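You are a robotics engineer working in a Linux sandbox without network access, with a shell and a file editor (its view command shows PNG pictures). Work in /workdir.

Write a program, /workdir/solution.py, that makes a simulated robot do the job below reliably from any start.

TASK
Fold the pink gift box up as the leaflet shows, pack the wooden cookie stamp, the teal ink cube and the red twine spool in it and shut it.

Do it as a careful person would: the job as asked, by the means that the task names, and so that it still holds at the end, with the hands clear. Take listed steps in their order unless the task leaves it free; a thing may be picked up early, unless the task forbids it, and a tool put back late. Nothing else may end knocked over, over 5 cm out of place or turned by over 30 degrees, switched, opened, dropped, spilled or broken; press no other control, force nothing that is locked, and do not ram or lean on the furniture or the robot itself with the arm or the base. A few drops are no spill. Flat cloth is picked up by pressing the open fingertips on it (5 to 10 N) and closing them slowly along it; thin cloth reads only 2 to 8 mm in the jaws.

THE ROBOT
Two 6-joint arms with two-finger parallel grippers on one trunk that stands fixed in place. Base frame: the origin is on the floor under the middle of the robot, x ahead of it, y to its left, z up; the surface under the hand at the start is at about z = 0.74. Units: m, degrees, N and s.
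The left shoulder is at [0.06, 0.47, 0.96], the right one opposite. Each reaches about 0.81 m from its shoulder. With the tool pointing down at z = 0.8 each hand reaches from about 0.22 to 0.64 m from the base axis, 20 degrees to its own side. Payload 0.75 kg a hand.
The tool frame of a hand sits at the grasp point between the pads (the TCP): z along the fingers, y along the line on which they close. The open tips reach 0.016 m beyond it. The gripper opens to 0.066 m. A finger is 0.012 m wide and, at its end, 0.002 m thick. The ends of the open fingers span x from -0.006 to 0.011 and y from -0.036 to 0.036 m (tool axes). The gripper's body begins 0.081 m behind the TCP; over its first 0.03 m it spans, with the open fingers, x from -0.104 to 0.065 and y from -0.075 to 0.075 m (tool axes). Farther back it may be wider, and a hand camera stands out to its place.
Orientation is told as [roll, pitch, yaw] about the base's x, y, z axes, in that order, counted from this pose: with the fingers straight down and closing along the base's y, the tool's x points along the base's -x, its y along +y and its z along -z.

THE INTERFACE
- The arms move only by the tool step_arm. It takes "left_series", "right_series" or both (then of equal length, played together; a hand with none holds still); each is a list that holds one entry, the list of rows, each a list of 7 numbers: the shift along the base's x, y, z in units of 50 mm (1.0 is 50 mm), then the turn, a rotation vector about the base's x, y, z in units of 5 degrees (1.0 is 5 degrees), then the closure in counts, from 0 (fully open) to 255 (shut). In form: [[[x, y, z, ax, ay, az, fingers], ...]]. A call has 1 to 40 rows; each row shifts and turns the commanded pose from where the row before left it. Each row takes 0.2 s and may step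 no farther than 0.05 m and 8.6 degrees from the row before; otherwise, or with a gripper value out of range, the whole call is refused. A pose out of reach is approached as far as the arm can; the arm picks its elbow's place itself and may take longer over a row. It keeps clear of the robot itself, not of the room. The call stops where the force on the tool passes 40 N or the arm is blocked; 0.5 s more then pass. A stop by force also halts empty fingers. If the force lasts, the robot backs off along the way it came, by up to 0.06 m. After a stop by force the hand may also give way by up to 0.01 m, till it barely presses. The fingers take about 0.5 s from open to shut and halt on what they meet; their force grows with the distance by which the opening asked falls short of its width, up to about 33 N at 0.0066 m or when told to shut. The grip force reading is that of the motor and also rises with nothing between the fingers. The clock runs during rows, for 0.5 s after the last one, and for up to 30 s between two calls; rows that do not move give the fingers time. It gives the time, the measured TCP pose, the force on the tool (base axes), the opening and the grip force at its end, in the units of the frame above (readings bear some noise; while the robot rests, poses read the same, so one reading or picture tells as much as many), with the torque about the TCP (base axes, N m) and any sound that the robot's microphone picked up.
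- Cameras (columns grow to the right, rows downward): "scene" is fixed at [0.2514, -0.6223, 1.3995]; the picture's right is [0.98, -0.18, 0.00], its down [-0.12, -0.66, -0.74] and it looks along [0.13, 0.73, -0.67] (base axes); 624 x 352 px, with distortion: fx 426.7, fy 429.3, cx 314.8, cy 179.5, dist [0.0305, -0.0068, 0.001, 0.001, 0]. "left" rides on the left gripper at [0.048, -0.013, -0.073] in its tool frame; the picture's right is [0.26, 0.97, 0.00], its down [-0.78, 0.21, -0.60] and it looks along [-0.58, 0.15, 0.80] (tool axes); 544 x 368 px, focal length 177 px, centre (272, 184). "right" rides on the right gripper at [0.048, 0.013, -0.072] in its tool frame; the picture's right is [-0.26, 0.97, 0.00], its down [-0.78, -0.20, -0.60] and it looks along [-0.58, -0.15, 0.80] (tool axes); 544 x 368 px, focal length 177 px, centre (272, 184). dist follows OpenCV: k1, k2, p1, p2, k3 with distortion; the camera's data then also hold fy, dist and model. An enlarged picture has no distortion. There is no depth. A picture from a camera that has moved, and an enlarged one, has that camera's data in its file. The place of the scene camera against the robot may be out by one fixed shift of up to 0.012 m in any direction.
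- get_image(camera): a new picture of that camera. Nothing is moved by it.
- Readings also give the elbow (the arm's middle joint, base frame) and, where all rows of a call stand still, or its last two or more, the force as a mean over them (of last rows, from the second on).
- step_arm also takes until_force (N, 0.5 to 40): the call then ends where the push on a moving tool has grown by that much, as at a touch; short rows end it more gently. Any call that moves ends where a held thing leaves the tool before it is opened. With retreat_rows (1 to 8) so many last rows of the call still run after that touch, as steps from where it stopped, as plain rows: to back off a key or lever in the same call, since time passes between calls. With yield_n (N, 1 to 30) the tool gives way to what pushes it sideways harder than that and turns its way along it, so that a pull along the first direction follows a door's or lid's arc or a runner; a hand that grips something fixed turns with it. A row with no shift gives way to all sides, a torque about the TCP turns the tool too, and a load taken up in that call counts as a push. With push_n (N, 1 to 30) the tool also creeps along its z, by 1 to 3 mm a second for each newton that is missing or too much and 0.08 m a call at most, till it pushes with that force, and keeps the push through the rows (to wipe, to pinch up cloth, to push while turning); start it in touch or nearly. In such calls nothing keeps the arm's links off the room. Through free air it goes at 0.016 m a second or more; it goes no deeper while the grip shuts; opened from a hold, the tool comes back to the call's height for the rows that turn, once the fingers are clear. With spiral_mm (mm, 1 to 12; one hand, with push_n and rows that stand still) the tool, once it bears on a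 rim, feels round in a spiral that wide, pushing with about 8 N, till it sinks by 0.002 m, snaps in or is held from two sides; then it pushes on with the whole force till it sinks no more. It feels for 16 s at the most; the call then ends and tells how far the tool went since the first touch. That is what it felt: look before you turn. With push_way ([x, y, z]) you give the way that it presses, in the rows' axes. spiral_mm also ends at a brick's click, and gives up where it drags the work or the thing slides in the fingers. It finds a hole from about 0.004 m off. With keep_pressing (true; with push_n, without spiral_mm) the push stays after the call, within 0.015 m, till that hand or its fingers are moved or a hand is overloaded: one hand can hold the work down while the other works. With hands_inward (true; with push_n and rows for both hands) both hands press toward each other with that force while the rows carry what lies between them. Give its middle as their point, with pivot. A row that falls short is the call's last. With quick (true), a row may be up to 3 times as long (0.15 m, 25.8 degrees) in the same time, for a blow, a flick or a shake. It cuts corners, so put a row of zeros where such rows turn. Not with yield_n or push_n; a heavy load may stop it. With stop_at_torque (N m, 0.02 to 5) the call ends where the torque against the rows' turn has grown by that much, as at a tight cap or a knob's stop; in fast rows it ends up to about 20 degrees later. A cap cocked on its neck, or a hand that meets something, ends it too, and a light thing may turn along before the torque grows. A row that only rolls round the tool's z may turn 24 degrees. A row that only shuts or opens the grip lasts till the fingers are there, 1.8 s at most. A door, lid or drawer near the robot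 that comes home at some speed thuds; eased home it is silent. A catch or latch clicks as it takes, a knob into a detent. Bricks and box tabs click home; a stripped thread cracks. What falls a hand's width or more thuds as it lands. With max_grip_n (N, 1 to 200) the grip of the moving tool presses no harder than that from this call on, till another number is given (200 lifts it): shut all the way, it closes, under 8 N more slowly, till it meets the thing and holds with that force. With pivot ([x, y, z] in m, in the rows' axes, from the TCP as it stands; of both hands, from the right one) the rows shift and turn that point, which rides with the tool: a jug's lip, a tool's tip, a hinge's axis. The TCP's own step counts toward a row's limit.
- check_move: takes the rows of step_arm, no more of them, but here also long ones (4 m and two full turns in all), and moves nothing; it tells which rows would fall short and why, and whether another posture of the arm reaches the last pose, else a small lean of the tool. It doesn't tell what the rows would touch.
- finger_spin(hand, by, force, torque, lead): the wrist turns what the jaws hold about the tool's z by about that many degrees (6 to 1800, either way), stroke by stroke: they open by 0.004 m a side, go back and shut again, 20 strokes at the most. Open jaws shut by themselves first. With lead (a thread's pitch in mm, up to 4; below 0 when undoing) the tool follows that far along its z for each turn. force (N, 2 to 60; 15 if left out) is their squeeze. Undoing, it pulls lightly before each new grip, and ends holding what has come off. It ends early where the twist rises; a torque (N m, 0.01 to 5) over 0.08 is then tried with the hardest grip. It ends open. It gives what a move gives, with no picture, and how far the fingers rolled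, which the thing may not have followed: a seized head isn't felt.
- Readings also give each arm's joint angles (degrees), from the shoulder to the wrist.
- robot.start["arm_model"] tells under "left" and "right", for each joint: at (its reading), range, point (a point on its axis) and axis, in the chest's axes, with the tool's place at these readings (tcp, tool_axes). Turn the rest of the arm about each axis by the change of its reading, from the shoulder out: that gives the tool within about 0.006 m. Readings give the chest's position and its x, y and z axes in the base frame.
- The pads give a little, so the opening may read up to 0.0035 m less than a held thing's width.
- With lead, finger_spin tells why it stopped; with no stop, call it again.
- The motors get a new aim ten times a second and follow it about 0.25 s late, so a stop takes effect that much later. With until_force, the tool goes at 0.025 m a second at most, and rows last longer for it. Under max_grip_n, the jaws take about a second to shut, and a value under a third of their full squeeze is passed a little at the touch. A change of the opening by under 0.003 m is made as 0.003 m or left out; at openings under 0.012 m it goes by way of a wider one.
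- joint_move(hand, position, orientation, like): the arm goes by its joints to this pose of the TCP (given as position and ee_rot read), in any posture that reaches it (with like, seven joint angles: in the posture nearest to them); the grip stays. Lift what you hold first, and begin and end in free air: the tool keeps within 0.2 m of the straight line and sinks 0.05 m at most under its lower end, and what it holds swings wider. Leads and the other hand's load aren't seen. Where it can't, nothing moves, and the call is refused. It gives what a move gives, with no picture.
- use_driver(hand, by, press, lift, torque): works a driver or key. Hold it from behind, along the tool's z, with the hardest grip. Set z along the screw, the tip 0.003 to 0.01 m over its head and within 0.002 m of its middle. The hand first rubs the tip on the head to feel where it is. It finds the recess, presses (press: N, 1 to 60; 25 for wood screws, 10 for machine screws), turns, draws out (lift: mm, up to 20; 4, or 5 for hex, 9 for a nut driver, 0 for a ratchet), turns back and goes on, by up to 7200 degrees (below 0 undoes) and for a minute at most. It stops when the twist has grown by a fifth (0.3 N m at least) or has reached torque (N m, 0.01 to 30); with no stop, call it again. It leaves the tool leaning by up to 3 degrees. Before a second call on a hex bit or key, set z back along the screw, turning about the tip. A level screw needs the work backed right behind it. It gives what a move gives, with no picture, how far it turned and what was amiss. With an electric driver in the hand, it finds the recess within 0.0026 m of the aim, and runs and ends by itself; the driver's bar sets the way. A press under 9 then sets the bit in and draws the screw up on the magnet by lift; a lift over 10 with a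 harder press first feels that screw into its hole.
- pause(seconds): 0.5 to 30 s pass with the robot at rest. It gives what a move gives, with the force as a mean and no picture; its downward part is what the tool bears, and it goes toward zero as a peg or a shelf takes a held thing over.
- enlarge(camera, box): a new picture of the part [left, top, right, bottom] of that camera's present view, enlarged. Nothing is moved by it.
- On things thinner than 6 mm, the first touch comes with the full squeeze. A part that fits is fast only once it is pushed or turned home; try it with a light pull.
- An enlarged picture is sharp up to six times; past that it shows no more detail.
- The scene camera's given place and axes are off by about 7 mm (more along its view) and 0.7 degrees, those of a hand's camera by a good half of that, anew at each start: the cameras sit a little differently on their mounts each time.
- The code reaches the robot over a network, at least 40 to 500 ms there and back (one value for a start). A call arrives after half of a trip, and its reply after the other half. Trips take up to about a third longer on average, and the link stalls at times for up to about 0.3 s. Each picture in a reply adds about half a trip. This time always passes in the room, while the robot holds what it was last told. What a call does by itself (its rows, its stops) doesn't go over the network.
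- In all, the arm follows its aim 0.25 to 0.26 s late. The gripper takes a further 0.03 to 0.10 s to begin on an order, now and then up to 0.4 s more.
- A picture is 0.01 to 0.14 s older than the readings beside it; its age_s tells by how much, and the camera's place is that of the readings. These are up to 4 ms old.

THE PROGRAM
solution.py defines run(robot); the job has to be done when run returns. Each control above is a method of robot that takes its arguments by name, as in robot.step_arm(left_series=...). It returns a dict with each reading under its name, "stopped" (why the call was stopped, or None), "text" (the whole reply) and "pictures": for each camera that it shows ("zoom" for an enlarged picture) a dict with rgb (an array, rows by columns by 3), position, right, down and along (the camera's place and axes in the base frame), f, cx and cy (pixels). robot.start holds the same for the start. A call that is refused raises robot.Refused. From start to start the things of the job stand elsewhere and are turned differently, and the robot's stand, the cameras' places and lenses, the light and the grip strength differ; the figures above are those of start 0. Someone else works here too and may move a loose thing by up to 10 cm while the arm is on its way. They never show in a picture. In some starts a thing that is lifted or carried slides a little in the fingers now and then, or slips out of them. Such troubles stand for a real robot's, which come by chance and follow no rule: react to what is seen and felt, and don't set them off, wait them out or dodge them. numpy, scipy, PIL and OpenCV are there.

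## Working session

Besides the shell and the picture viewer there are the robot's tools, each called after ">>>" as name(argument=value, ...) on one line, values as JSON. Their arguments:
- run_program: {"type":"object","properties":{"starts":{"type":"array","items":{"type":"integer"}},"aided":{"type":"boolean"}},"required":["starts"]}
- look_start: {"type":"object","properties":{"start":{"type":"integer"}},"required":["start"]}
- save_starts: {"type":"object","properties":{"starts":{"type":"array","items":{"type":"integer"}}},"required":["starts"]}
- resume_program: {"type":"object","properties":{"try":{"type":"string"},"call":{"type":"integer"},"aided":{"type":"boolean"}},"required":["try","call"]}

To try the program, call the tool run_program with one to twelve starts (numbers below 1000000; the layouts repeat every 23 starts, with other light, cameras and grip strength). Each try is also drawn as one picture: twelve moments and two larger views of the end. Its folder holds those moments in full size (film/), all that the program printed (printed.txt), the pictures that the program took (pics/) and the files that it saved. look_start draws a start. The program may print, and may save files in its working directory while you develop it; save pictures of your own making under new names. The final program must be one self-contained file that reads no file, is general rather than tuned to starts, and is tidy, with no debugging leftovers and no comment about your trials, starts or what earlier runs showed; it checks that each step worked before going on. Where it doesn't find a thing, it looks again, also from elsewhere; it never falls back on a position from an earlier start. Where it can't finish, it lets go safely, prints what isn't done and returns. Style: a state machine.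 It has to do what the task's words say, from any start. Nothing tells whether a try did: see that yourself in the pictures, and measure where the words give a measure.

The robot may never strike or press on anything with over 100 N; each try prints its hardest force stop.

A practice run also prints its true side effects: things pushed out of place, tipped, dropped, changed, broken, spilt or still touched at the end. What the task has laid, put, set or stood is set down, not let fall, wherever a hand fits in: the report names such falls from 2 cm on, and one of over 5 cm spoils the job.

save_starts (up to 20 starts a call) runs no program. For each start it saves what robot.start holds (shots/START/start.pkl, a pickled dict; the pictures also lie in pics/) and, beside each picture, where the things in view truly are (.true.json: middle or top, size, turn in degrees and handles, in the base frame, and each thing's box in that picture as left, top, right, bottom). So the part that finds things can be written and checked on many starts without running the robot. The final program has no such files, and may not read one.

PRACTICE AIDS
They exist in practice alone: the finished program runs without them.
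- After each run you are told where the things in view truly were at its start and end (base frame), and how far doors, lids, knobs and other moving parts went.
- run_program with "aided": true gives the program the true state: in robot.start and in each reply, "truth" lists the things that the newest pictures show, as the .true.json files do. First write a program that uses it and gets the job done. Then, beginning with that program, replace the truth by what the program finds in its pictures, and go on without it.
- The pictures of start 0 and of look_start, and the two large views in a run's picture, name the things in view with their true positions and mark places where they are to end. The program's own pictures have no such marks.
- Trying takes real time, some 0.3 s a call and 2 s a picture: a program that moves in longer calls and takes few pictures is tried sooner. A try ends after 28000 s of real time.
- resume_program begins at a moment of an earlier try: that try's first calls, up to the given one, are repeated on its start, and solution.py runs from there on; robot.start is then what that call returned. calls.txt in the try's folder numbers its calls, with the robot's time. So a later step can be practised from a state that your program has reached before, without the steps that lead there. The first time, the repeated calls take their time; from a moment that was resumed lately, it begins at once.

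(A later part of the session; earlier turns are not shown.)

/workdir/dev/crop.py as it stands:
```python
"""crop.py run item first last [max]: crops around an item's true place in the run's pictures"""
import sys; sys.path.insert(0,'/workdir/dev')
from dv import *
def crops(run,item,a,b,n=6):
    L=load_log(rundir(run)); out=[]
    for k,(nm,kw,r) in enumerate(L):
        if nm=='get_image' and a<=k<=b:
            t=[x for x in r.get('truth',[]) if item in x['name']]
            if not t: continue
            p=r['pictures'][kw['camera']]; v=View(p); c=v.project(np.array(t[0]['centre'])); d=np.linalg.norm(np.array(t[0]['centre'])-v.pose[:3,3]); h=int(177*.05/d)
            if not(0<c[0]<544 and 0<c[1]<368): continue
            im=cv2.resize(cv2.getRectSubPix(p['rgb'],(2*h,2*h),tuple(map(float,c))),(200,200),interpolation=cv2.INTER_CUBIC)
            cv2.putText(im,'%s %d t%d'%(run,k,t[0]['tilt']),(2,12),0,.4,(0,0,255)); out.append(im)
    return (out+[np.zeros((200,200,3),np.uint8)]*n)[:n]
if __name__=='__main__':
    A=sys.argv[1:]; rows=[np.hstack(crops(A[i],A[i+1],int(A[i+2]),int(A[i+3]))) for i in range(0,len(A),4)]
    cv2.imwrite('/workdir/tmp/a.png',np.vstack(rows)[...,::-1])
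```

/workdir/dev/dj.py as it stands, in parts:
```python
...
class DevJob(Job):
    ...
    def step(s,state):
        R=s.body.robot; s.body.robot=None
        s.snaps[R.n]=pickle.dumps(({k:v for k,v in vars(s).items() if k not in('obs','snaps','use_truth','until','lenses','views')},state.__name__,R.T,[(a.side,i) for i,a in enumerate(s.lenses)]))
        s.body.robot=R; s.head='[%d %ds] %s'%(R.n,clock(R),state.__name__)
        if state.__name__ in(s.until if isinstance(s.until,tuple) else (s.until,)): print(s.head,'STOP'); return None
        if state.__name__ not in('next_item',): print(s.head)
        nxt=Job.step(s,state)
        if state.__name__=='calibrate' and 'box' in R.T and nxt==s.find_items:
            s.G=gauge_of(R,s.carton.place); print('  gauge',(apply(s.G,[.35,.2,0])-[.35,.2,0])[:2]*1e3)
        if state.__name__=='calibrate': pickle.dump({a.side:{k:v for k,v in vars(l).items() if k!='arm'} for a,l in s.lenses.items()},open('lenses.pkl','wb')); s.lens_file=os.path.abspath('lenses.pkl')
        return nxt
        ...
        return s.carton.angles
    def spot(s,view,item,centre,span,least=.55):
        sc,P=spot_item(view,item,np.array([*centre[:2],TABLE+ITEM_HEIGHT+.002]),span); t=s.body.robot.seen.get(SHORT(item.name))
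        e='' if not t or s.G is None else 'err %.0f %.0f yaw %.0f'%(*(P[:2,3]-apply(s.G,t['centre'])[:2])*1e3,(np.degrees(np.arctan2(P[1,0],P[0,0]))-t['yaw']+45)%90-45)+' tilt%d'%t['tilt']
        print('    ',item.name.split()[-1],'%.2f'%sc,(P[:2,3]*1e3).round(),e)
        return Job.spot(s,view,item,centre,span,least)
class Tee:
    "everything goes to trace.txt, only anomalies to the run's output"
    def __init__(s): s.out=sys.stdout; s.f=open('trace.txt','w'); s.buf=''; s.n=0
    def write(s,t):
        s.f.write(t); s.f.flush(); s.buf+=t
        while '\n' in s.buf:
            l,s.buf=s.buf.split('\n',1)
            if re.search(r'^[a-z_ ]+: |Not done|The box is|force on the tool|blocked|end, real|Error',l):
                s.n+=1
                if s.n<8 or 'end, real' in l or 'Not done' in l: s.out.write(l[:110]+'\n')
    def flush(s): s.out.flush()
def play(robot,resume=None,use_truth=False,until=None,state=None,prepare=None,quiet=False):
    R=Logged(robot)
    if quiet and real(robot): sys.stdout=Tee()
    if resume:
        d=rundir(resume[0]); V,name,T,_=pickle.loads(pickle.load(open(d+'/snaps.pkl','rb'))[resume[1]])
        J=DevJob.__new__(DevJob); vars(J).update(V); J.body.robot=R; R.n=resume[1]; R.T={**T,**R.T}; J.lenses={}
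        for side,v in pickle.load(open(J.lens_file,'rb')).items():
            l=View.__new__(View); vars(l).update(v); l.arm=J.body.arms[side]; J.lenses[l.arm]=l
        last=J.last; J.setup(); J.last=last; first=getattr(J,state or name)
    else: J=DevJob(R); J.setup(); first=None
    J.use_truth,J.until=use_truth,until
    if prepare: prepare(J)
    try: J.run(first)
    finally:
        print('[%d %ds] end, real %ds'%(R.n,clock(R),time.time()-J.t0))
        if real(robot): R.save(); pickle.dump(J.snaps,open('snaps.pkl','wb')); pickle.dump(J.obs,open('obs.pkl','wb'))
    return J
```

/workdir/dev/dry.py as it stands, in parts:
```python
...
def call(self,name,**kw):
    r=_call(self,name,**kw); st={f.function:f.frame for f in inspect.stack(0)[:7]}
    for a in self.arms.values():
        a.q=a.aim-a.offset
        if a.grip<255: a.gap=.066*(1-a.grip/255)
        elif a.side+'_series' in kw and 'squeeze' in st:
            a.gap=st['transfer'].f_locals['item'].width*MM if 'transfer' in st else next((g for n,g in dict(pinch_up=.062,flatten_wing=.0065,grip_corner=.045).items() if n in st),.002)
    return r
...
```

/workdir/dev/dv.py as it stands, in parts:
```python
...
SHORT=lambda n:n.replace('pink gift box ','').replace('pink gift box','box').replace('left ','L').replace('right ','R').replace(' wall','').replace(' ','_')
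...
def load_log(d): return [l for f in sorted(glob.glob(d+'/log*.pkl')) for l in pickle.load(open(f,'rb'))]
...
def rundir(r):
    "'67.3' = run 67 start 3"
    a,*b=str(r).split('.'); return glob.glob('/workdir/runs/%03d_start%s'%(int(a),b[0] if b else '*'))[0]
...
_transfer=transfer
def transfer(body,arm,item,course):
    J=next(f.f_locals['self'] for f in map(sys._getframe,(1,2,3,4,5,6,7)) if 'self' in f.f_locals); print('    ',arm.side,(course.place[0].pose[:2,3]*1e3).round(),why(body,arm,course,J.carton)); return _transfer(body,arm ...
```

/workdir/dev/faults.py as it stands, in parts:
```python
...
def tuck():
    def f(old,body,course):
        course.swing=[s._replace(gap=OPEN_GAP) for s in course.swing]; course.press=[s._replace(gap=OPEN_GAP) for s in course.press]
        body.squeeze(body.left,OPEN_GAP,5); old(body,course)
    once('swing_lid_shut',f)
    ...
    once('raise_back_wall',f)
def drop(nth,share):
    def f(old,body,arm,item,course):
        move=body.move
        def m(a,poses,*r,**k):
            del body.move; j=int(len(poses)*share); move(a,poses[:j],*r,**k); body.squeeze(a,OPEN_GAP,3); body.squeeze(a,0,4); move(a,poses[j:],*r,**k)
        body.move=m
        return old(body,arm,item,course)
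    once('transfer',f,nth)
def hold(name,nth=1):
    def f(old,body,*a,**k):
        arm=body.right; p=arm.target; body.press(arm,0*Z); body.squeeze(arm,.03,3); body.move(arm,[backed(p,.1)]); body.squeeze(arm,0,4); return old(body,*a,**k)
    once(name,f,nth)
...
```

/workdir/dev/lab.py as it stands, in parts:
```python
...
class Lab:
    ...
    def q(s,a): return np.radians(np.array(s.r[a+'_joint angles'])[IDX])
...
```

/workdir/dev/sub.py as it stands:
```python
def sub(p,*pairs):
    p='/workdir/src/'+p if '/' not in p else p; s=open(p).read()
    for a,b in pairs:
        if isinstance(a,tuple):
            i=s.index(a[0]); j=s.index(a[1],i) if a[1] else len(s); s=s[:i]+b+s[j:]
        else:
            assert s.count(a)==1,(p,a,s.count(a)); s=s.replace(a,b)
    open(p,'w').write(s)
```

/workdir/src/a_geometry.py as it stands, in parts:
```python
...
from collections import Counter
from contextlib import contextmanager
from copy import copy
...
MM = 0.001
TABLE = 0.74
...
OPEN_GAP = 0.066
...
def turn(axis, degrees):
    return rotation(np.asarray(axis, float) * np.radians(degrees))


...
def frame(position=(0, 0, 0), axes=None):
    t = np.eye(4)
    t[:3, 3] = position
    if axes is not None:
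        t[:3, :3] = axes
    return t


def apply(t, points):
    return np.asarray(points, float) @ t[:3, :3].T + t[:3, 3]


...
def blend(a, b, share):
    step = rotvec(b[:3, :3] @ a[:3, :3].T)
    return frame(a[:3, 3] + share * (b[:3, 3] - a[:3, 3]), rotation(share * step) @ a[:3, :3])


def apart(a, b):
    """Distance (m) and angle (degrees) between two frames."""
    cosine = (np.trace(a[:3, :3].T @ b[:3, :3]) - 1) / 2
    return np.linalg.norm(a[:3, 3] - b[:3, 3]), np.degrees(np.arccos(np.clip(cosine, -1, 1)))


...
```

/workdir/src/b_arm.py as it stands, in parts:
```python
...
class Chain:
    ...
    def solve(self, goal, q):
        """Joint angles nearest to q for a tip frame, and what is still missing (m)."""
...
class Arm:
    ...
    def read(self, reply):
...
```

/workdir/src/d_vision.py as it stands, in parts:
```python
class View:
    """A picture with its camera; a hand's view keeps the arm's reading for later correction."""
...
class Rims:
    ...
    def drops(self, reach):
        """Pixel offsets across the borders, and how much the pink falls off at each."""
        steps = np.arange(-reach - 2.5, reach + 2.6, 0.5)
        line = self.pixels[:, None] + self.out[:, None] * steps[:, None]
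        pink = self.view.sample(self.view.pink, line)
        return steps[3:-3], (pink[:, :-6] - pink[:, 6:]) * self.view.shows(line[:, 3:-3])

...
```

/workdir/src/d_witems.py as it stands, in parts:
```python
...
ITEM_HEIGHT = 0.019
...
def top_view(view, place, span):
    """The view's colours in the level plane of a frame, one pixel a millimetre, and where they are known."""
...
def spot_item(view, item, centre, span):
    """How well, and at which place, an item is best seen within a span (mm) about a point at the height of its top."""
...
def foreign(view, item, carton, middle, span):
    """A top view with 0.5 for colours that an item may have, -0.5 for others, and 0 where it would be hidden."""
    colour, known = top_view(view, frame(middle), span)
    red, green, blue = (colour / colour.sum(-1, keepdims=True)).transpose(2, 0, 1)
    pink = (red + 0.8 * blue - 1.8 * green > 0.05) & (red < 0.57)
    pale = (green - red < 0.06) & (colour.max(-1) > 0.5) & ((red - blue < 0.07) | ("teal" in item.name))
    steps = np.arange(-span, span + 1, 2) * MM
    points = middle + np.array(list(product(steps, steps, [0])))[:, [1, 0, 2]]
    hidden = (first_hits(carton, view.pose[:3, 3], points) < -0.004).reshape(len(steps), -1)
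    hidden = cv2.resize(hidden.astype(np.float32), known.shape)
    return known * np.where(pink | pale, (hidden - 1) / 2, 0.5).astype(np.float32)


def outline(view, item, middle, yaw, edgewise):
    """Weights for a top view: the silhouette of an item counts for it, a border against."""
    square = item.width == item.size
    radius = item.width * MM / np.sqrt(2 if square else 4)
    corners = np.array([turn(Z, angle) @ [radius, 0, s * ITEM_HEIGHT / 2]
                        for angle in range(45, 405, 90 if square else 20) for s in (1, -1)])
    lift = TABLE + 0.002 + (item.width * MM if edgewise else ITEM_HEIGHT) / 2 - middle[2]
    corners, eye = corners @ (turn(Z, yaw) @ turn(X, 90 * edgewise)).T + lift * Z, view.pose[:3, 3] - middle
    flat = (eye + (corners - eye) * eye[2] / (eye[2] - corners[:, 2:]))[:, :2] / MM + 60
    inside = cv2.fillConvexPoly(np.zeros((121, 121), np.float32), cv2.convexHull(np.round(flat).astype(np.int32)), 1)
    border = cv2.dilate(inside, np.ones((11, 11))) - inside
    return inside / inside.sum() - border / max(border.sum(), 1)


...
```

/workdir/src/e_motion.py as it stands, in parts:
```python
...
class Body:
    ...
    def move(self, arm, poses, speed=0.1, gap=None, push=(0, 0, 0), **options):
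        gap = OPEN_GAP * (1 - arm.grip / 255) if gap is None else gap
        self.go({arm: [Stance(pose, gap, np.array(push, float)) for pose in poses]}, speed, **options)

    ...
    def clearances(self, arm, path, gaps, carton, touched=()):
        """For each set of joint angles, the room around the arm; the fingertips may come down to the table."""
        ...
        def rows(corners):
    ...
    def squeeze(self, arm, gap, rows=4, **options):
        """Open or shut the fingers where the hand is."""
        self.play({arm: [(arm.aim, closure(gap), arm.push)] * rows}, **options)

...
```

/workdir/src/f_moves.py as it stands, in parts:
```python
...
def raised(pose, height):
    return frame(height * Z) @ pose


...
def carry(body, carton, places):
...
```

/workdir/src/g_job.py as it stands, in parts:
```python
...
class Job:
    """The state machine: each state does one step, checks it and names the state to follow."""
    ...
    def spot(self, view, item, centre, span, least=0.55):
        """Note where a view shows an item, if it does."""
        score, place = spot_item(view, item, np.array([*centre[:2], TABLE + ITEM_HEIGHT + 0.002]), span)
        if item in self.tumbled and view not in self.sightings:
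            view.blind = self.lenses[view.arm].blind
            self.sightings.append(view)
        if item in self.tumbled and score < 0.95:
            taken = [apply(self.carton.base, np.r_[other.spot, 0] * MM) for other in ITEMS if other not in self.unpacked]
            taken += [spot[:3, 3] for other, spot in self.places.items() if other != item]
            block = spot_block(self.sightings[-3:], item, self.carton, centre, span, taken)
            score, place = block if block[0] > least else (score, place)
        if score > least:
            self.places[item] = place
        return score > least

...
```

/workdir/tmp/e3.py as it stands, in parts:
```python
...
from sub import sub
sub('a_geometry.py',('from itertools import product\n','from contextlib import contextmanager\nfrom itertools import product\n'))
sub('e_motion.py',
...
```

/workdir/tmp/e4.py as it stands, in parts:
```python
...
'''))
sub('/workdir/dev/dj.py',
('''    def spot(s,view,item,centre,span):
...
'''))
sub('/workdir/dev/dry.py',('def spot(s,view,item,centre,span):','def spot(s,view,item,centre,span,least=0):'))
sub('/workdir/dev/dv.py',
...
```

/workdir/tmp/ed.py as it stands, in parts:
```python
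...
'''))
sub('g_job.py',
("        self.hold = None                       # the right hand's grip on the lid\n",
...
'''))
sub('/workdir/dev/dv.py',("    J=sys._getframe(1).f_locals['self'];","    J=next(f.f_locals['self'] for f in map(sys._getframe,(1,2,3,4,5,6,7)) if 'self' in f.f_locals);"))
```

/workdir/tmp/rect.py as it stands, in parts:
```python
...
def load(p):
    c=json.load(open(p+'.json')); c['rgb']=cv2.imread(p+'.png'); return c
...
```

```bash
cd /workdir; python3 - <<'P'
import sys; sys.path.insert(0,'dev')
from sub import sub
sub('a_geometry.py',('import contextmanager','import contextmanager, suppress'))
sub('/workdir/dev/dv.py',('def transfer(body,arm,item,course):','def transfer(body,arm,course):'),('_transfer(body,arm,item,course)','_transfer(body,arm,course)'))
sub('/workdir/dev/dry.py',("st['transfer'].f_locals['item'].width*MM","st['transfer'].f_locals['course'].carry[0].gap"))
sub('/workdir/dev/faults.py',(('def drop(','def hold('),'''def drops(seed,each=2):
    """each item is let go of so many times on the left hand's way, at random places and slants"""
    rng=np.random.default_rng(seed); old=dv.transfer; done=Counter()
    def g(body,arm,course):
        J=sys._getframe(1).f_locals['self']; item=J.unpacked[0]; move=body.move
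        if arm is body.right or done[item]>=each: return old(body,arm,course)
        def m(a,poses,*r,**k):
            del body.move
            if len(poses)<4: return move(a,poses,*r,**k)
            done[item]+=1; j=max(int(len(poses)*rng.uniform(.1,1)),1); move(a,poses[:j],*r,**k); P=a.target
            tilts=[P@frame(axes=turn(Y,s*t)) for t in([0] if rng.random()<.2 else [70,60,50,35]) for s in(1,-1)]; T=P
            for t in tilts:
                t=raised(t,.015); q,miss=a.chain.solve(blend(P,t,.5),a.aim); q,miss=a.chain.solve(t,q)
                if miss<.001 and q[4]>.3 and body.clearances(a,[q],[OPEN_GAP],J.carton)[0]>.008: T=t; break
            print('fault: drop',item.name,j,len(poses),'tilt %.0f'%apart(P,T)[1]); move(a,[T],.08); body.squeeze(a,OPEN_GAP,3); body.squeeze(a,0,4); move(a,[P],.08)
        body.move=m
        try: return old(body,arm,course)
        finally: vars(body).pop('move',None)
    dv.transfer=g
'''))
sub('/workdir/dev/dj.py',(('    def spot(s,view','class Tee'),'''    def spot(s,view,item,centre,span,least=.55):
        R=s.body.robot; t=R.seen.get(SHORT(item.name)); sc=spot_item(view,item,np.array([*centre[:2],TABLE+ITEM_HEIGHT+.002]),span)[0]; del BL[:]
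        ok=Job.spot(s,view,item,centre,span,least); P=s.places.get(item) if ok else None; e=''
        if t and s.G is not None: e=('err %.0f %.0f yaw %.0f'%(*(P[:2,3]-apply(s.G,t['centre'])[:2])*1e3,(np.degrees(np.arctan2(P[1,0],P[0,0]))-t['yaw']+45)%90-45) if ok else 'MISSED %s'%t['centre'])+' tilt%d'%t['tilt']
        print('    ',R.n,item.name.split()[-1],'%.2f'%sc,*BL,(P[:3,3]*1e3).round() if ok else '',e)
        return ok
BL=[]; _sb=dv.spot_block
def spot_block(*a):
    r=_sb(*a); BL.append('blk %.2f'%r[0]); return r
dv.spot_block=spot_block
'''),("'lenses','views')","'lenses','views','sightings')"),("J.lenses={}\n","J.lenses={}; J.sightings=[]\n"))
P
cat > dev/blockeval.py <<'P'
"""blockeval.py run item a b: spot_block on a run's pictures (single views and with the two before)"""
import sys; sys.path.insert(0,'/workdir/dev')
from dj import *
def views_of(run,a,b):
    d=rundir(run); S=pickle.load(open(d+'/snaps.pkl','rb')); L=load_log(d); lens=pickle.load(open(d+'/lenses.pkl','rb'))
    for k,(nm,kw,r) in enumerate(L):
        if nm=='get_image' and a<=k<=b:
            V=pickle.loads(S[max(n for n in S if n<=k)])[0]; arm=V['body'].arms[kw['camera']]
            arm.read(next(x[2] for x in L[k::-1] if 'left_position' in x[2])); v=View(r['pictures'][kw['camera']],arm); v.blind=lens[arm.side]['blind']
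            yield k,v,V,r.get('truth',[])
if __name__=='__main__':
    item=next(i for i in ITEMS if sys.argv[2] in i.name); past=[]
    for k,v,V,T in views_of(sys.argv[1],int(sys.argv[3]),int(sys.argv[4])):
        t=next((x for x in T if x['name']==item.name),None); past.append(v)
        if not t: continue
        c=apply(V['G'],t['centre']); taken=[apply(V['G'],x['centre']) for x in T if x['name']!=item.name and any(x['name']==i.name for i in ITEMS)]; o=[]
        for vs in([v],past[-3:]):
            t0=time.time(); sc,P=spot_block(vs,item,V['carton'],c+[.03,-.02,0],130,taken)
            o.append('%.2f err %3.0f %3.0f z%.0f yaw %3.0f'%(sc,*(P[:2,3]-c[:2])*1e3,(P[2,3]-TABLE)*1e3,(np.degrees(np.arctan2(P[1,0],P[0,0]))-t['yaw']+45)%90-45))
        print(k,'tilt',t['tilt'],' | '.join(o),'%.1fs'%(time.time()-t0))
P
python3 dev/blockeval.py 88.47 cube 505 545; python3 dev/blockeval.py 88.30 cube 500 530;  python3 dev/blockeval.py 88.42 stamp 570 600
```

```text
512 tilt 180 0.79 err   3   3 z21 yaw  -1 | 0.79 err   3   3 z21 yaw  -1 0.4s
517 tilt 180 0.68 err  -6  -4 z36 yaw  14 | 0.60 err   2   1 z21 yaw   2 0.8s
521 tilt 180 0.75 err   0  -7 z21 yaw  -7 | 0.71 err   1   0 z21 yaw   2 1.0s
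526 tilt 180 0.75 err  -4   6 z36 yaw  -1 | 0.74 err   1  -1 z21 yaw   2 0.9s
530 tilt 180 0.76 err  -1   0 z21 yaw -13 | 0.71 err   0  -1 z21 yaw   2 1.0s
534 tilt 180 -0.05 err -17 -22 z21 yaw -19 | 0.17 err  -1   1 z21 yaw -16 0.9s
538 tilt 180 -0.09 err -92  78 z21 yaw -19 | -0.09 err -92  78 z21 yaw -19 0.9s
542 tilt 180 0.71 err   0  -8 z21 yaw  -4 | 0.71 err   0  -8 z21 yaw  -4 0.8s
504 tilt 90 0.46 err   2   3 z36 yaw   0 | 0.46 err   2   3 z36 yaw   0 0.4s
507 tilt 90 -0.06 err  14 -127 z21 yaw -12 | -0.06 err  14 -127 z21 yaw -12 0.6s
511 tilt 90 0.67 err  -2   4 z36 yaw   6 | 0.66 err  -1   3 z36 yaw   9 1.0s
516 tilt 90 0.70 err  -1  -1 z36 yaw  -9 | 0.69 err  -1   3 z36 yaw   0 0.9s
519 tilt 90 0.57 err  -7  -0 z21 yaw  18 | 0.49 err  -5   3 z21 yaw   3 1.0s
522 tilt 90 0.79 err  -2   4 z21 yaw  -9 | 0.73 err   1   2 z36 yaw  -3 1.0s
575 tilt 0 0.75 err  -4   0 z21 yaw -12 | 0.75 err  -4   0 z21 yaw -12 0.5s
578 tilt 0 0.77 err   1   2 z21 yaw   3 | 0.76 err  -0   3 z21 yaw   0 0.7s
590 tilt 0 0.68 err   1   2 z21 yaw   3 | 0.68 err  -0   1 z21 yaw   0 1.0s
593 tilt 0 0.77 err  -3   0 z21 yaw -12 | 0.74 err   0   2 z21 yaw   3 1.0s
596 tilt 0 0.79 err   1   3 z21 yaw   3 | 0.78 err  -0   2 z21 yaw   3 1.1s
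```

```bash
cd /workdir; cat > dev/blockshow.py <<'P'
import sys; sys.path.insert(0,'/workdir/dev')
from blockeval import *
A=sys.argv[1:]; rows=[]
for i in range(0,len(A),4):
    item=next(x for x in ITEMS if A[i+1] in x.name); top=[]
    for k,v,V,T in views_of(A[i],int(A[i+2]),int(A[i+3])):
        t=next((x for x in T if x['name']==item.name),None)
        if not t: continue
        c=apply(V['G'],t['centre']); c[2]=TABLE+.012; f=foreign(v,item,V['carton'],c,60); col=top_view(v,frame(c),60)[0]
        e=45<t['tilt']<135; w=max((outline(v,item,c,y,e) for y in range(0,180,5)),key=lambda w:(w*f).sum())
        g=np.dstack([f+.5]*3); g[cv2.Canny((w>0).astype(np.uint8)*255,50,100)>0]=(1,0,0)
        im=(np.clip(np.vstack([col*.75,g]),0,1)*255).astype(np.uint8); im=cv2.resize(im,(150,300)); cv2.putText(im,'%d t%d %.2f'%(k,t['tilt'],(w*f).sum()),(2,12),0,.45,(0,0,255)); top.append(im)
    rows.append(np.hstack((top+[np.zeros((300,150,3),np.uint8)]*8)[:8]))
cv2.imwrite('/workdir/tmp/a.png',np.vstack(rows)[...,::-1])
P
python3 dev/blockshow.py 88.47 cube 505 545 88.30 cube 500 535 88.42 stamp 570 620
```

```text
(no output)
```

View /workdir/tmp/a.png

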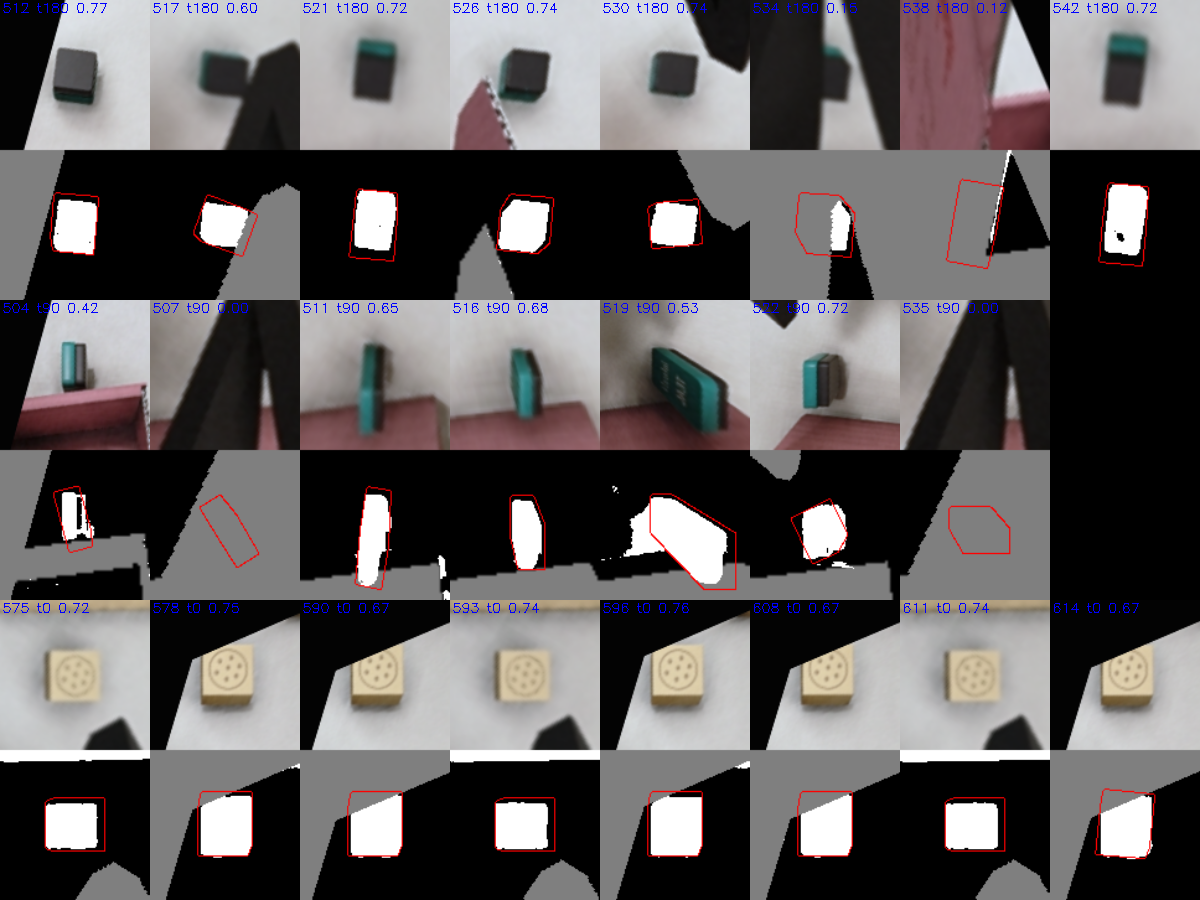

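```bash
cd /workdir; python3 - <<'P'
import sys; sys.path.insert(0,'dev')
from sub import sub
sub('d_witems.py',("radius = item.width * MM / np.sqrt","radius = (item.width - 3) * MM / np.sqrt"),("s * ITEM_HEIGHT / 2]","s * (ITEM_HEIGHT / 2 - MM)]"),("(colour.max(-1) > 0.5) & ((red","(colour.max(-1) > 0.45) & ((red"),
("lift = TABLE + 0.002 + (item","lift = TABLE + 0.001 + (item"))
P
python3 dev/blockeval.py 88.47 cube 505 532; python3 dev/blockeval.py 88.30 cube 500 530;  python3 dev/blockeval.py 88.42 stamp 570 595; python3 dev/blockeval.py 88.50 stamp 480 620;  python3 dev/blockeval.py 88.50 spool 480 580; python3 dev/dry.py 16 2>&1 | tail -22 | cut -c1-150
```

```text
512 tilt 180 0.64 err   7  10 z36 yaw  -1 | 0.64 err   7  10 z36 yaw  -1 0.5s
517 tilt 180 0.71 err  -1   0 z21 yaw   8 | 0.69 err   1   1 z21 yaw  -1 0.7s
521 tilt 180 0.89 err   0  -3 z21 yaw  -4 | 0.77 err   0   0 z21 yaw  -1 0.9s
526 tilt 180 0.88 err  -1   1 z21 yaw  -4 | 0.85 err   0  -1 z21 yaw  -1 1.0s
530 tilt 180 0.89 err  -1   0 z21 yaw   2 | 0.87 err  -1  -1 z21 yaw  -1 1.0s
504 tilt 90 0.51 err   1   0 z36 yaw   0 | 0.51 err   1   0 z36 yaw   0 0.4s
507 tilt 90 -0.07 err  14 -127 z21 yaw -12 | -0.07 err  14 -127 z21 yaw -12 0.7s
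511 tilt 90 0.75 err  -2   3 z36 yaw   9 | 0.74 err  -2   1 z36 yaw   9 0.9s
516 tilt 90 0.82 err  -1   2 z36 yaw   0 | 0.82 err  -1   2 z36 yaw   0 1.0s
519 tilt 90 0.64 err  -8  -5 z36 yaw  -9 | 0.62 err  -6  -4 z36 yaw  -6 1.0s
522 tilt 90 0.80 err  -1   4 z21 yaw -12 | 0.71 err  -1   1 z36 yaw   0 0.8s
575 tilt 0 0.89 err  -3   0 z21 yaw   0 | 0.89 err  -3   0 z21 yaw   0 0.5s
578 tilt 0 0.86 err   1   1 z21 yaw   0 | 0.86 err   1   1 z21 yaw   0 0.8s
590 tilt 0 0.77 err   1   1 z21 yaw   0 | 0.77 err   1   1 z21 yaw   0 0.9s
593 tilt 0 0.92 err  -3   1 z21 yaw   0 | 0.71 err   1   1 z21 yaw   0 0.9s
485 tilt 0 0.00 err -29  72 z21 yaw  -2 | 0.00 err -29  72 z21 yaw  -2 0.4s
488 tilt 0 -0.01 err -18  17 z21 yaw  -2 | -0.01 err -18  17 z21 yaw  -2 0.7s
505 tilt 0 -0.00 err  -1  54 z21 yaw  -2 | -0.00 err  -1  54 z21 yaw  -2 1.0s
510 tilt 0 0.49 err -36  32 z42 yaw  -2 | 0.49 err -36  32 z42 yaw  -2 0.9s
513 tilt 0 0.47 err -25  18 z21 yaw   1 | 0.44 err  30  11 z21 yaw  13 1.0s
530 tilt 0 -0.00 err   0  63 z21 yaw  -2 | -0.00 err   0  63 z21 yaw  -2 0.9s
533 tilt 0 -0.00 err -73  39 z21 yaw  -2 | -0.00 err -73  39 z21 yaw  -2 0.9s
550 tilt 0 0.00 err -29  65 z21 yaw  -2 | 0.00 err -29  65 z21 yaw  -2 0.9s
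555 tilt 0 0.50 err -36  33 z42 yaw   1 | 0.50 err -36  33 z42 yaw   1 0.8s
558 tilt 0 0.47 err  31  19 z21 yaw   4 | 0.47 err  31  19 z21 yaw   4 0.8s
574 tilt 0 0.02 err 122  78 z21 yaw  43 | 0.02 err 122  78 z21 yaw  43 1.0s
577 tilt 0 0.85 err   0  -1 z21 yaw   1 | 0.85 err   0  -1 z21 yaw   1 0.9s
592 tilt 0 0.86 err   2   1 z21 yaw   0 | 0.86 err   2   1 z21 yaw   0 0.9s
595 tilt 0 0.92 err   2   3 z21 yaw   0 | 0.88 err   2   2 z21 yaw   0 1.0s
600 tilt 0 0.00 err  80 -20 z21 yaw  -6 | 0.00 err  80 -20 z21 yaw  -6 0.9s
609 tilt 0 0.77 err  -0   0 z21 yaw   3 | 0.75 err   1   2 z21 yaw   0 0.9s
485 tilt 0 0.00 err -132 -182 z21 yaw  -2 | 0.00 err -132 -182 z21 yaw  -2 0.5s
488 tilt 0 0.00 err -132 -182 z21 yaw  -2 | 0.00 err -132 -182 z21 yaw  -2 0.7s
505 tilt 0 0.00 err -132 -182 z21 yaw  -2 | 0.00 err -132 -182 z21 yaw  -2 1.0s
510 tilt 0 0.52 err -44 -15 z40 yaw   1 | 0.52 err -44 -15 z40 yaw   1 1.1s
513 tilt 0 0.48 err  22 -44 z40 yaw   1 | 0.48 err  22 -44 z40 yaw   1 1.1s
530 tilt 0 0.00 err -41  67 z21 yaw  -3 | 0.00 err -41  67 z21 yaw  -3 1.1s
533 tilt 0 0.75 err   2   2 z21 yaw  12 | 0.75 err   2   2 z21 yaw  12 0.9s
550 tilt 0 0.63 err  -3   1 z21 yaw  -6 | 0.63 err  -3   1 z21 yaw  -6 0.9s
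555 tilt 0 -0.04 err -52 -136 z21 yaw  39 | -0.04 err -52 -136 z21 yaw  39 1.1s
558 tilt 0 -0.01 err  46 -129 z21 yaw  39 | -0.01 err  46 -129 z21 yaw  39 1.1s
574 tilt 0 0.68 err   1   4 z21 yaw   0 | 0.68 err   1   4 z21 yaw   0 1.0s
577 tilt 0 0.50 err -22 -149 z40 yaw -39 | 0.50 err -22 -149 z40 yaw -39 1.0s
     B=90 |375 220 -188  ~  
     left [352. 251.] post 0.41 (d0.57 pitch59 slack16) right inner/fing64@21:7 right top/fing64@21:7 base/fing10@20:9
[393 770s] fetch_item
     right [260.  -5.] post 0.00 (d0.51 pitch55 slack25) 
[411 805s] stow_item
     B=90 |375 220 -188  ~  
     left [395. 217.] post 0.08 (d0.54 pitch50 slack21) front/fing64@23:5 stand/rail@2:8
[429 838s] crease_tuck
     B=90 |375 220 -188  ~  
     B=90 |375 220 -188  ~  
     tuck=60 |375 220 -188  ~  
[463 892s] fold_right_wing
     Rw=172 |375 220 -188  ~  
[477 914s] fold_left_wing
     tuck=60 Lw=172 Rw=104 |375 220 -188  ~  
[490 936s] shut_lid
[516 984s] check_lid
     lid=90 tuck=90 Lw=104 |375 220 -188  ~  
[519 989s] check_lid
     lid=90 |375 220 -188  ~  
Not done: the lid is down, but a flap sticks out.
[523 997s] end, real 63s
```

```bash
cd /workdir; python3 - <<'P'
import sys; sys.path.insert(0,'dev')
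from sub import sub
sub('g_job.py',("block if block[0] > least else","block if block[0] > least + 0.07 else"))
P
cat > solution.py <<'P'
import sys,os; sys.path.insert(0,'/workdir/dev')
from dj import *
import faults as F
def run(robot):
    s=int(os.getcwd().split('start')[-1])
    if s in(25,34,57): F.tuck()
    else: F.drops(s,1+s%2); Job.TRIES=7
    play(robot,quiet=True)
P
cp solution.py dev/stub_faults.py
rm -rf keep/src_089; cp -r src keep/src_089
```

```text
(no output)
```

>>> run_program(starts=[25,34,57,58,59,60,61,62,64,65], aided=true)

```text
start 25: the program ran to its end; ended at 1376 s after 702 calls; force stops 1, the hardest at 41 N; side effects: none; picture: runs/089_start25/film.png
truly, at the start (base frame, m): pink gift box middle [0.321, 0.235, 0.741], turned -66.0 degrees; wooden cookie stamp middle [0.287, -0.068, 0.753], turned -177.0 degrees; pink gift box inside top [0.325, 0.236, 0.743], turned -66.0 degrees; teal ink cube middle [0.29, -0.143, 0.753], turned -177.0 degrees; red twine spool middle [0.293, -0.218, 0.753], turned -177.0 degrees; pink gift box back wall middle [0.404, 0.271, 0.741], turned to -0.0 degrees (shut 90.0, open 0.0); pink gift box right back ear middle [0.45, 0.165, 0.741], turned to 0.0 degrees (shut 90.0, open 0.0); pink gift box right outer wall middle [0.372, 0.12, 0.741], turned to -0.0 degrees (shut 90.0, open 0.0); pink gift box lid middle [0.485, 0.307, 0.741], turned to -0.0 degrees (shut 90.0, open 0.0); pink gift box right wall top middle [0.386, 0.089, 0.741], turned to 0.0 degrees (shut 90.0, open 0.0); pink gift box right lid wing middle [0.529, 0.211, 0.741], turned to 0.0 degrees (shut 90.0, open 0.0); pink gift box front wall middle [0.239, 0.198, 0.741], turned to 0.0 degrees (shut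 90.0, open 0.0); pink gift box left back ear middle [0.356, 0.377, 0.741], turned to 0.0 degrees (shut 90.0, open 0.0); pink gift box right inner wall middle [0.4, 0.057, 0.741], turned to 0.0 degrees (shut 90.0, open 0.0); pink gift box right front ear middle [0.287, 0.092, 0.741], turned to -0.0 degrees (shut 90.0, open 0.0); narrow kit tray middle [0.29, -0.143, 0.745], turned -177.0 degrees
truly, at the end (base frame, m): pink gift box right wall top middle [0.402, 0.321, 0.805], turned to 81.7 degrees (shut 90.0, open 0.0); pink gift box right outer wall middle [0.402, 0.324, 0.773], turned to 89.6 degrees (shut 90.0, open 0.0); pink gift box right lid wing middle [0.403, 0.308, 0.779], turned to 103.2 degrees (shut 90.0, open 0.0); pink gift box right inner wall middle [0.402, 0.317, 0.774], turned to 97.6 degrees (shut 90.0, open 0.0); pink gift box lid middle [0.41, 0.231, 0.802], turned to 91.3 degrees (shut 90.0, open 0.0); pink gift box back wall middle [0.353, 0.226, 0.773], turned to 91.0 degrees (shut 90.0, open 0.0); narrow kit tray middle [0.29, -0.143, 0.745], turned -178.0 degrees; pink gift box front wall middle [0.47, 0.237, 0.773], turned to 89.4 degrees (shut 90.0, open 0.0); pink gift box left wall top middle [0.42, 0.142, 0.805], turned to 80.4 degrees (shut 90.0, open 0.0); pink gift box left inner wall middle [0.42, 0.145, 0.775], turned to 98.9 degrees (shut 90.0, open 0.0); pink gift box left outer wall middle [0.42, 0.138, 0.773], turned to 89.6 degrees (shut 90.0, open 0.0)
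truly, parts that move: pink gift box back wall turns from 90 (shut) to 0 (open) degrees: -0 at the start, -0 to 91.2 on the way, 91 at the end; pink gift box right back ear turns from 90 (shut) to 0 (open) degrees: 0 at the start, -2.4 to 156.5 on the way, 89.5 at the end; pink gift box right outer wall turns from 90 (shut) to 0 (open) degrees: -0 at the start, -0 to 90.4 on the way, 89.6 at the end; pink gift box lid turns from 90 (shut) to 0 (open) degrees: -0 at the start, -2.3 to 91.3 on the way, 91.3 at the end; pink gift box right wall top turns from 90 (shut) to 0 (open) degrees: 0 at the start, -0.4 to 99.7 on the way, 81.7 at the end; pink gift box right lid wing turns from 90 (shut) to 0 (open) degrees: 0 at the start, -1.8 to 172 on the way, 103.2 at the end; pink gift box front wall turns from 90 (shut) to 0 (open) degrees: 0 at the start, 0 to 153.2 on the way, 89.4 at the end; pink gift box left back ear turns from 90 (shut) to 0 (open) degrees: 0 at the start, -2.3 to 149.8 on the way, 89.5 at the end
fault: swing_lid_shut
  [645] row 3 (left hand): the force on the tool passed its limit at 41 N (the readings are from a
shut_lid: a hand was stopped on its way
The box is packed and shut.
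[702 1375s] end, real 2089s

start 34: the program ran to its end; ended at 1514 s after 739 calls; force stops 1, the hardest at 42 N; side effects: none; picture: runs/089_start34/film.png
truly, at the start (base frame, m): pink gift box middle [0.273, 0.188, 0.741], turned -60.0 degrees; wooden cookie stamp middle [0.409, -0.237, 0.753], turned -63.0 degrees; pink gift box inside top [0.276, 0.19, 0.743], turned -60.0 degrees; teal ink cube middle [0.476, -0.203, 0.753], turned -63.0 degrees; red twine spool middle [0.543, -0.169, 0.753], turned -63.0 degrees; narrow kit tray middle [0.476, -0.203, 0.745], turned -63.0 degrees; pink gift box right back ear middle [0.408, 0.132, 0.741], turned to 0.0 degrees (shut 90.0, open 0.0); pink gift box back wall middle [0.351, 0.233, 0.741], turned to -0.0 degrees (shut 90.0, open 0.0); pink gift box right lid wing middle [0.481, 0.187, 0.741], turned to 0.0 degrees (shut 90.0, open 0.0); pink gift box right outer wall middle [0.335, 0.08, 0.741], turned to -0.0 degrees (shut 90.0, open 0.0); pink gift box lid middle [0.428, 0.278, 0.741], turned to -0.0 degrees (shut 90.0, open 0.0); pink gift box right wall top middle [0.353, 0.05, 0.741], turned to 0.0 degrees (shut 90.0, open 0.0); pink gift box right inner wall middle [0.37, 0.02, 0.741], turned to 0.0 degrees (shut 90.0, open 0.0); pink gift box left back ear middle [0.292, 0.333, 0.741], turned to 0.0 degrees (shut 90.0, open 0.0); pink gift box right front ear middle [0.254, 0.043, 0.741], turned to -0.0 degrees (shut 90.0, open 0.0); pink gift box front wall middle [0.195, 0.143, 0.741], turned to 0.0 degrees (shut 90.0, open 0.0)
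truly, at the end (base frame, m): pink gift box right wall top middle [0.402, 0.329, 0.805], turned to 80.9 degrees (shut 90.0, open 0.0); pink gift box right outer wall middle [0.401, 0.332, 0.773], turned to 89.6 degrees (shut 90.0, open 0.0); pink gift box right lid wing middle [0.403, 0.315, 0.779], turned to 103.2 degrees (shut 90.0, open 0.0); pink gift box lid middle [0.416, 0.24, 0.802], turned to 91.5 degrees (shut 90.0, open 0.0); pink gift box back wall middle [0.359, 0.23, 0.773], turned to 90.8 degrees (shut 90.0, open 0.0); narrow kit tray middle [0.476, -0.204, 0.745], turned -63.0 degrees; pink gift box front wall middle [0.475, 0.25, 0.773], turned to 89.4 degrees (shut 90.0, open 0.0); pink gift box left wall top middle [0.432, 0.151, 0.805], turned to 81.0 degrees (shut 90.0, open 0.0); pink gift box left inner wall middle [0.432, 0.155, 0.775], turned to 98.3 degrees (shut 90.0, open 0.0); pink gift box left outer wall middle [0.433, 0.148, 0.773], turned to 89.6 degrees (shut 90.0, open 0.0)
truly, parts that move: pink gift box right back ear turns from 90 (shut) to 0 (open) degrees: 0 at the start, -1.2 to 150.8 on the way, 89.5 at the end; pink gift box back wall turns from 90 (shut) to 0 (open) degrees: -0 at the start, -0 to 91.2 on the way, 90.8 at the end; pink gift box right lid wing turns from 90 (shut) to 0 (open) degrees: 0 at the start, 0 to 172 on the way, 103.2 at the end; pink gift box right outer wall turns from 90 (shut) to 0 (open) degrees: -0 at the start, -0.1 to 90.4 on the way, 89.6 at the end; pink gift box lid turns from 90 (shut) to 0 (open) degrees: -0 at the start, -0.2 to 91.5 on the way, 91.5 at the end; pink gift box right wall top turns from 90 (shut) to 0 (open) degrees: 0 at the start, -0.3 to 99.5 on the way, 80.9 at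 the end; pink gift box right inner wall turns from 90 (shut) to 0 (open) degrees: 0 at the start, 0 to 113.9 on the way, 98.4 at the end; pink gift box left back ear turns from 90 (shut) to 0 (open) degrees: 0 at the start, -1.2 to 155.5 on the way, 89.5 at the end
fault: swing_lid_shut
  [686] row 3 (left hand): the force on the tool passed its limit at 42 N (the readings are from a
shut_lid: a hand was stopped on its way
The box is packed and shut.
[739 1513s] end, real 2168s

start 57: the program ran to its end; ended at 1437 s after 737 calls; force stops 1, the hardest at 41 N; side effects: none; picture: runs/089_start57/film.png
truly, at the start (base frame, m): pink gift box middle [0.273, 0.188, 0.741], turned -60.0 degrees; wooden cookie stamp middle [0.409, -0.237, 0.753], turned -63.0 degrees; pink gift box inside top [0.276, 0.19, 0.743], turned -60.0 degrees; teal ink cube middle [0.476, -0.203, 0.753], turned -63.0 degrees; red twine spool middle [0.543, -0.169, 0.753], turned -63.0 degrees; pink gift box right outer wall middle [0.335, 0.08, 0.741], turned to -0.0 degrees (shut 90.0, open 0.0); pink gift box right back ear middle [0.408, 0.132, 0.741], turned to 0.0 degrees (shut 90.0, open 0.0); pink gift box right wall top middle [0.353, 0.05, 0.741], turned to 0.0 degrees (shut 90.0, open 0.0); pink gift box back wall middle [0.351, 0.233, 0.741], turned to -0.0 degrees (shut 90.0, open 0.0); pink gift box right front ear middle [0.254, 0.043, 0.741], turned to -0.0 degrees (shut 90.0, open 0.0); pink gift box right inner wall middle [0.37, 0.02, 0.741], turned to 0.0 degrees (shut 90.0, open 0.0); pink gift box front wall middle [0.195, 0.143, 0.741], turned to 0.0 degrees (shut 90.0, open 0.0); pink gift box right lid wing middle [0.481, 0.187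, 0.741], turned to 0.0 degrees (shut 90.0, open 0.0); pink gift box lid middle [0.428, 0.278, 0.741], turned to -0.0 degrees (shut 90.0, open 0.0); pink gift box left outer wall middle [0.21, 0.296, 0.741], turned to -0.0 degrees (shut 90.0, open 0.0); pink gift box left back ear middle [0.292, 0.333, 0.741], turned to 0.0 degrees (shut 90.0, open 0.0)
truly, at the end (base frame, m): pink gift box right wall top middle [0.414, 0.318, 0.805], turned to 80.8 degrees (shut 90.0, open 0.0); pink gift box right outer wall middle [0.414, 0.322, 0.773], turned to 89.6 degrees (shut 90.0, open 0.0); pink gift box right lid wing middle [0.415, 0.305, 0.779], turned to 103.2 degrees (shut 90.0, open 0.0); pink gift box right inner wall middle [0.415, 0.315, 0.775], turned to 98.5 degrees (shut 90.0, open 0.0); pink gift box lid middle [0.426, 0.229, 0.802], turned to 91.4 degrees (shut 90.0, open 0.0); pink gift box back wall middle [0.369, 0.221, 0.773], turned to 90.9 degrees (shut 90.0, open 0.0); narrow kit tray middle [0.476, -0.203, 0.745], turned -63.0 degrees; pink gift box front wall middle [0.485, 0.237, 0.773], turned to 89.3 degrees (shut 90.0, open 0.0); pink gift box left wall top middle [0.439, 0.14, 0.805], turned to 80.7 degrees (shut 90.0, open 0.0); pink gift box left inner wall middle [0.438, 0.144, 0.775], turned to 98.6 degrees (shut 90.0, open 0.0); pink gift box left outer wall middle [0.439, 0.137, 0.773], turned to 89.6 degrees (shut 90.0, open 0.0)
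truly, parts that move: pink gift box right outer wall turns from 90 (shut) to 0 (open) degrees: -0 at the start, -0 to 90.5 on the way, 89.6 at the end; pink gift box right back ear turns from 90 (shut) to 0 (open) degrees: 0 at the start, -1.9 to 154.3 on the way, 89.5 at the end; pink gift box right wall top turns from 90 (shut) to 0 (open) degrees: 0 at the start, -0.3 to 99.7 on the way, 80.8 at the end; pink gift box back wall turns from 90 (shut) to 0 (open) degrees: -0 at the start, -0 to 91.2 on the way, 90.9 at the end; pink gift box right front ear turns from 90 (shut) to 0 (open) degrees: -0 at the start, -50.1 to 143.8 on the way, 89.5 at the end; pink gift box right inner wall turns from 90 (shut) to 0 (open) degrees: 0 at the start, 0 to 113.1 on the way, 98.5 at the end; pink gift box front wall turns from 90 (shut) to 0 (open) degrees: 0 at the start, 0 to 154 on the way, 89.3 at the end; pink gift box right lid wing turns from 90 (shut) to 0 (open) degrees: 0 at the start, 0 to 172 on the way, 103.2 at the end
fault: swing_lid_shut
  [683] row 3 (left hand): the force on the tool passed its limit at 41 N (the readings are from a
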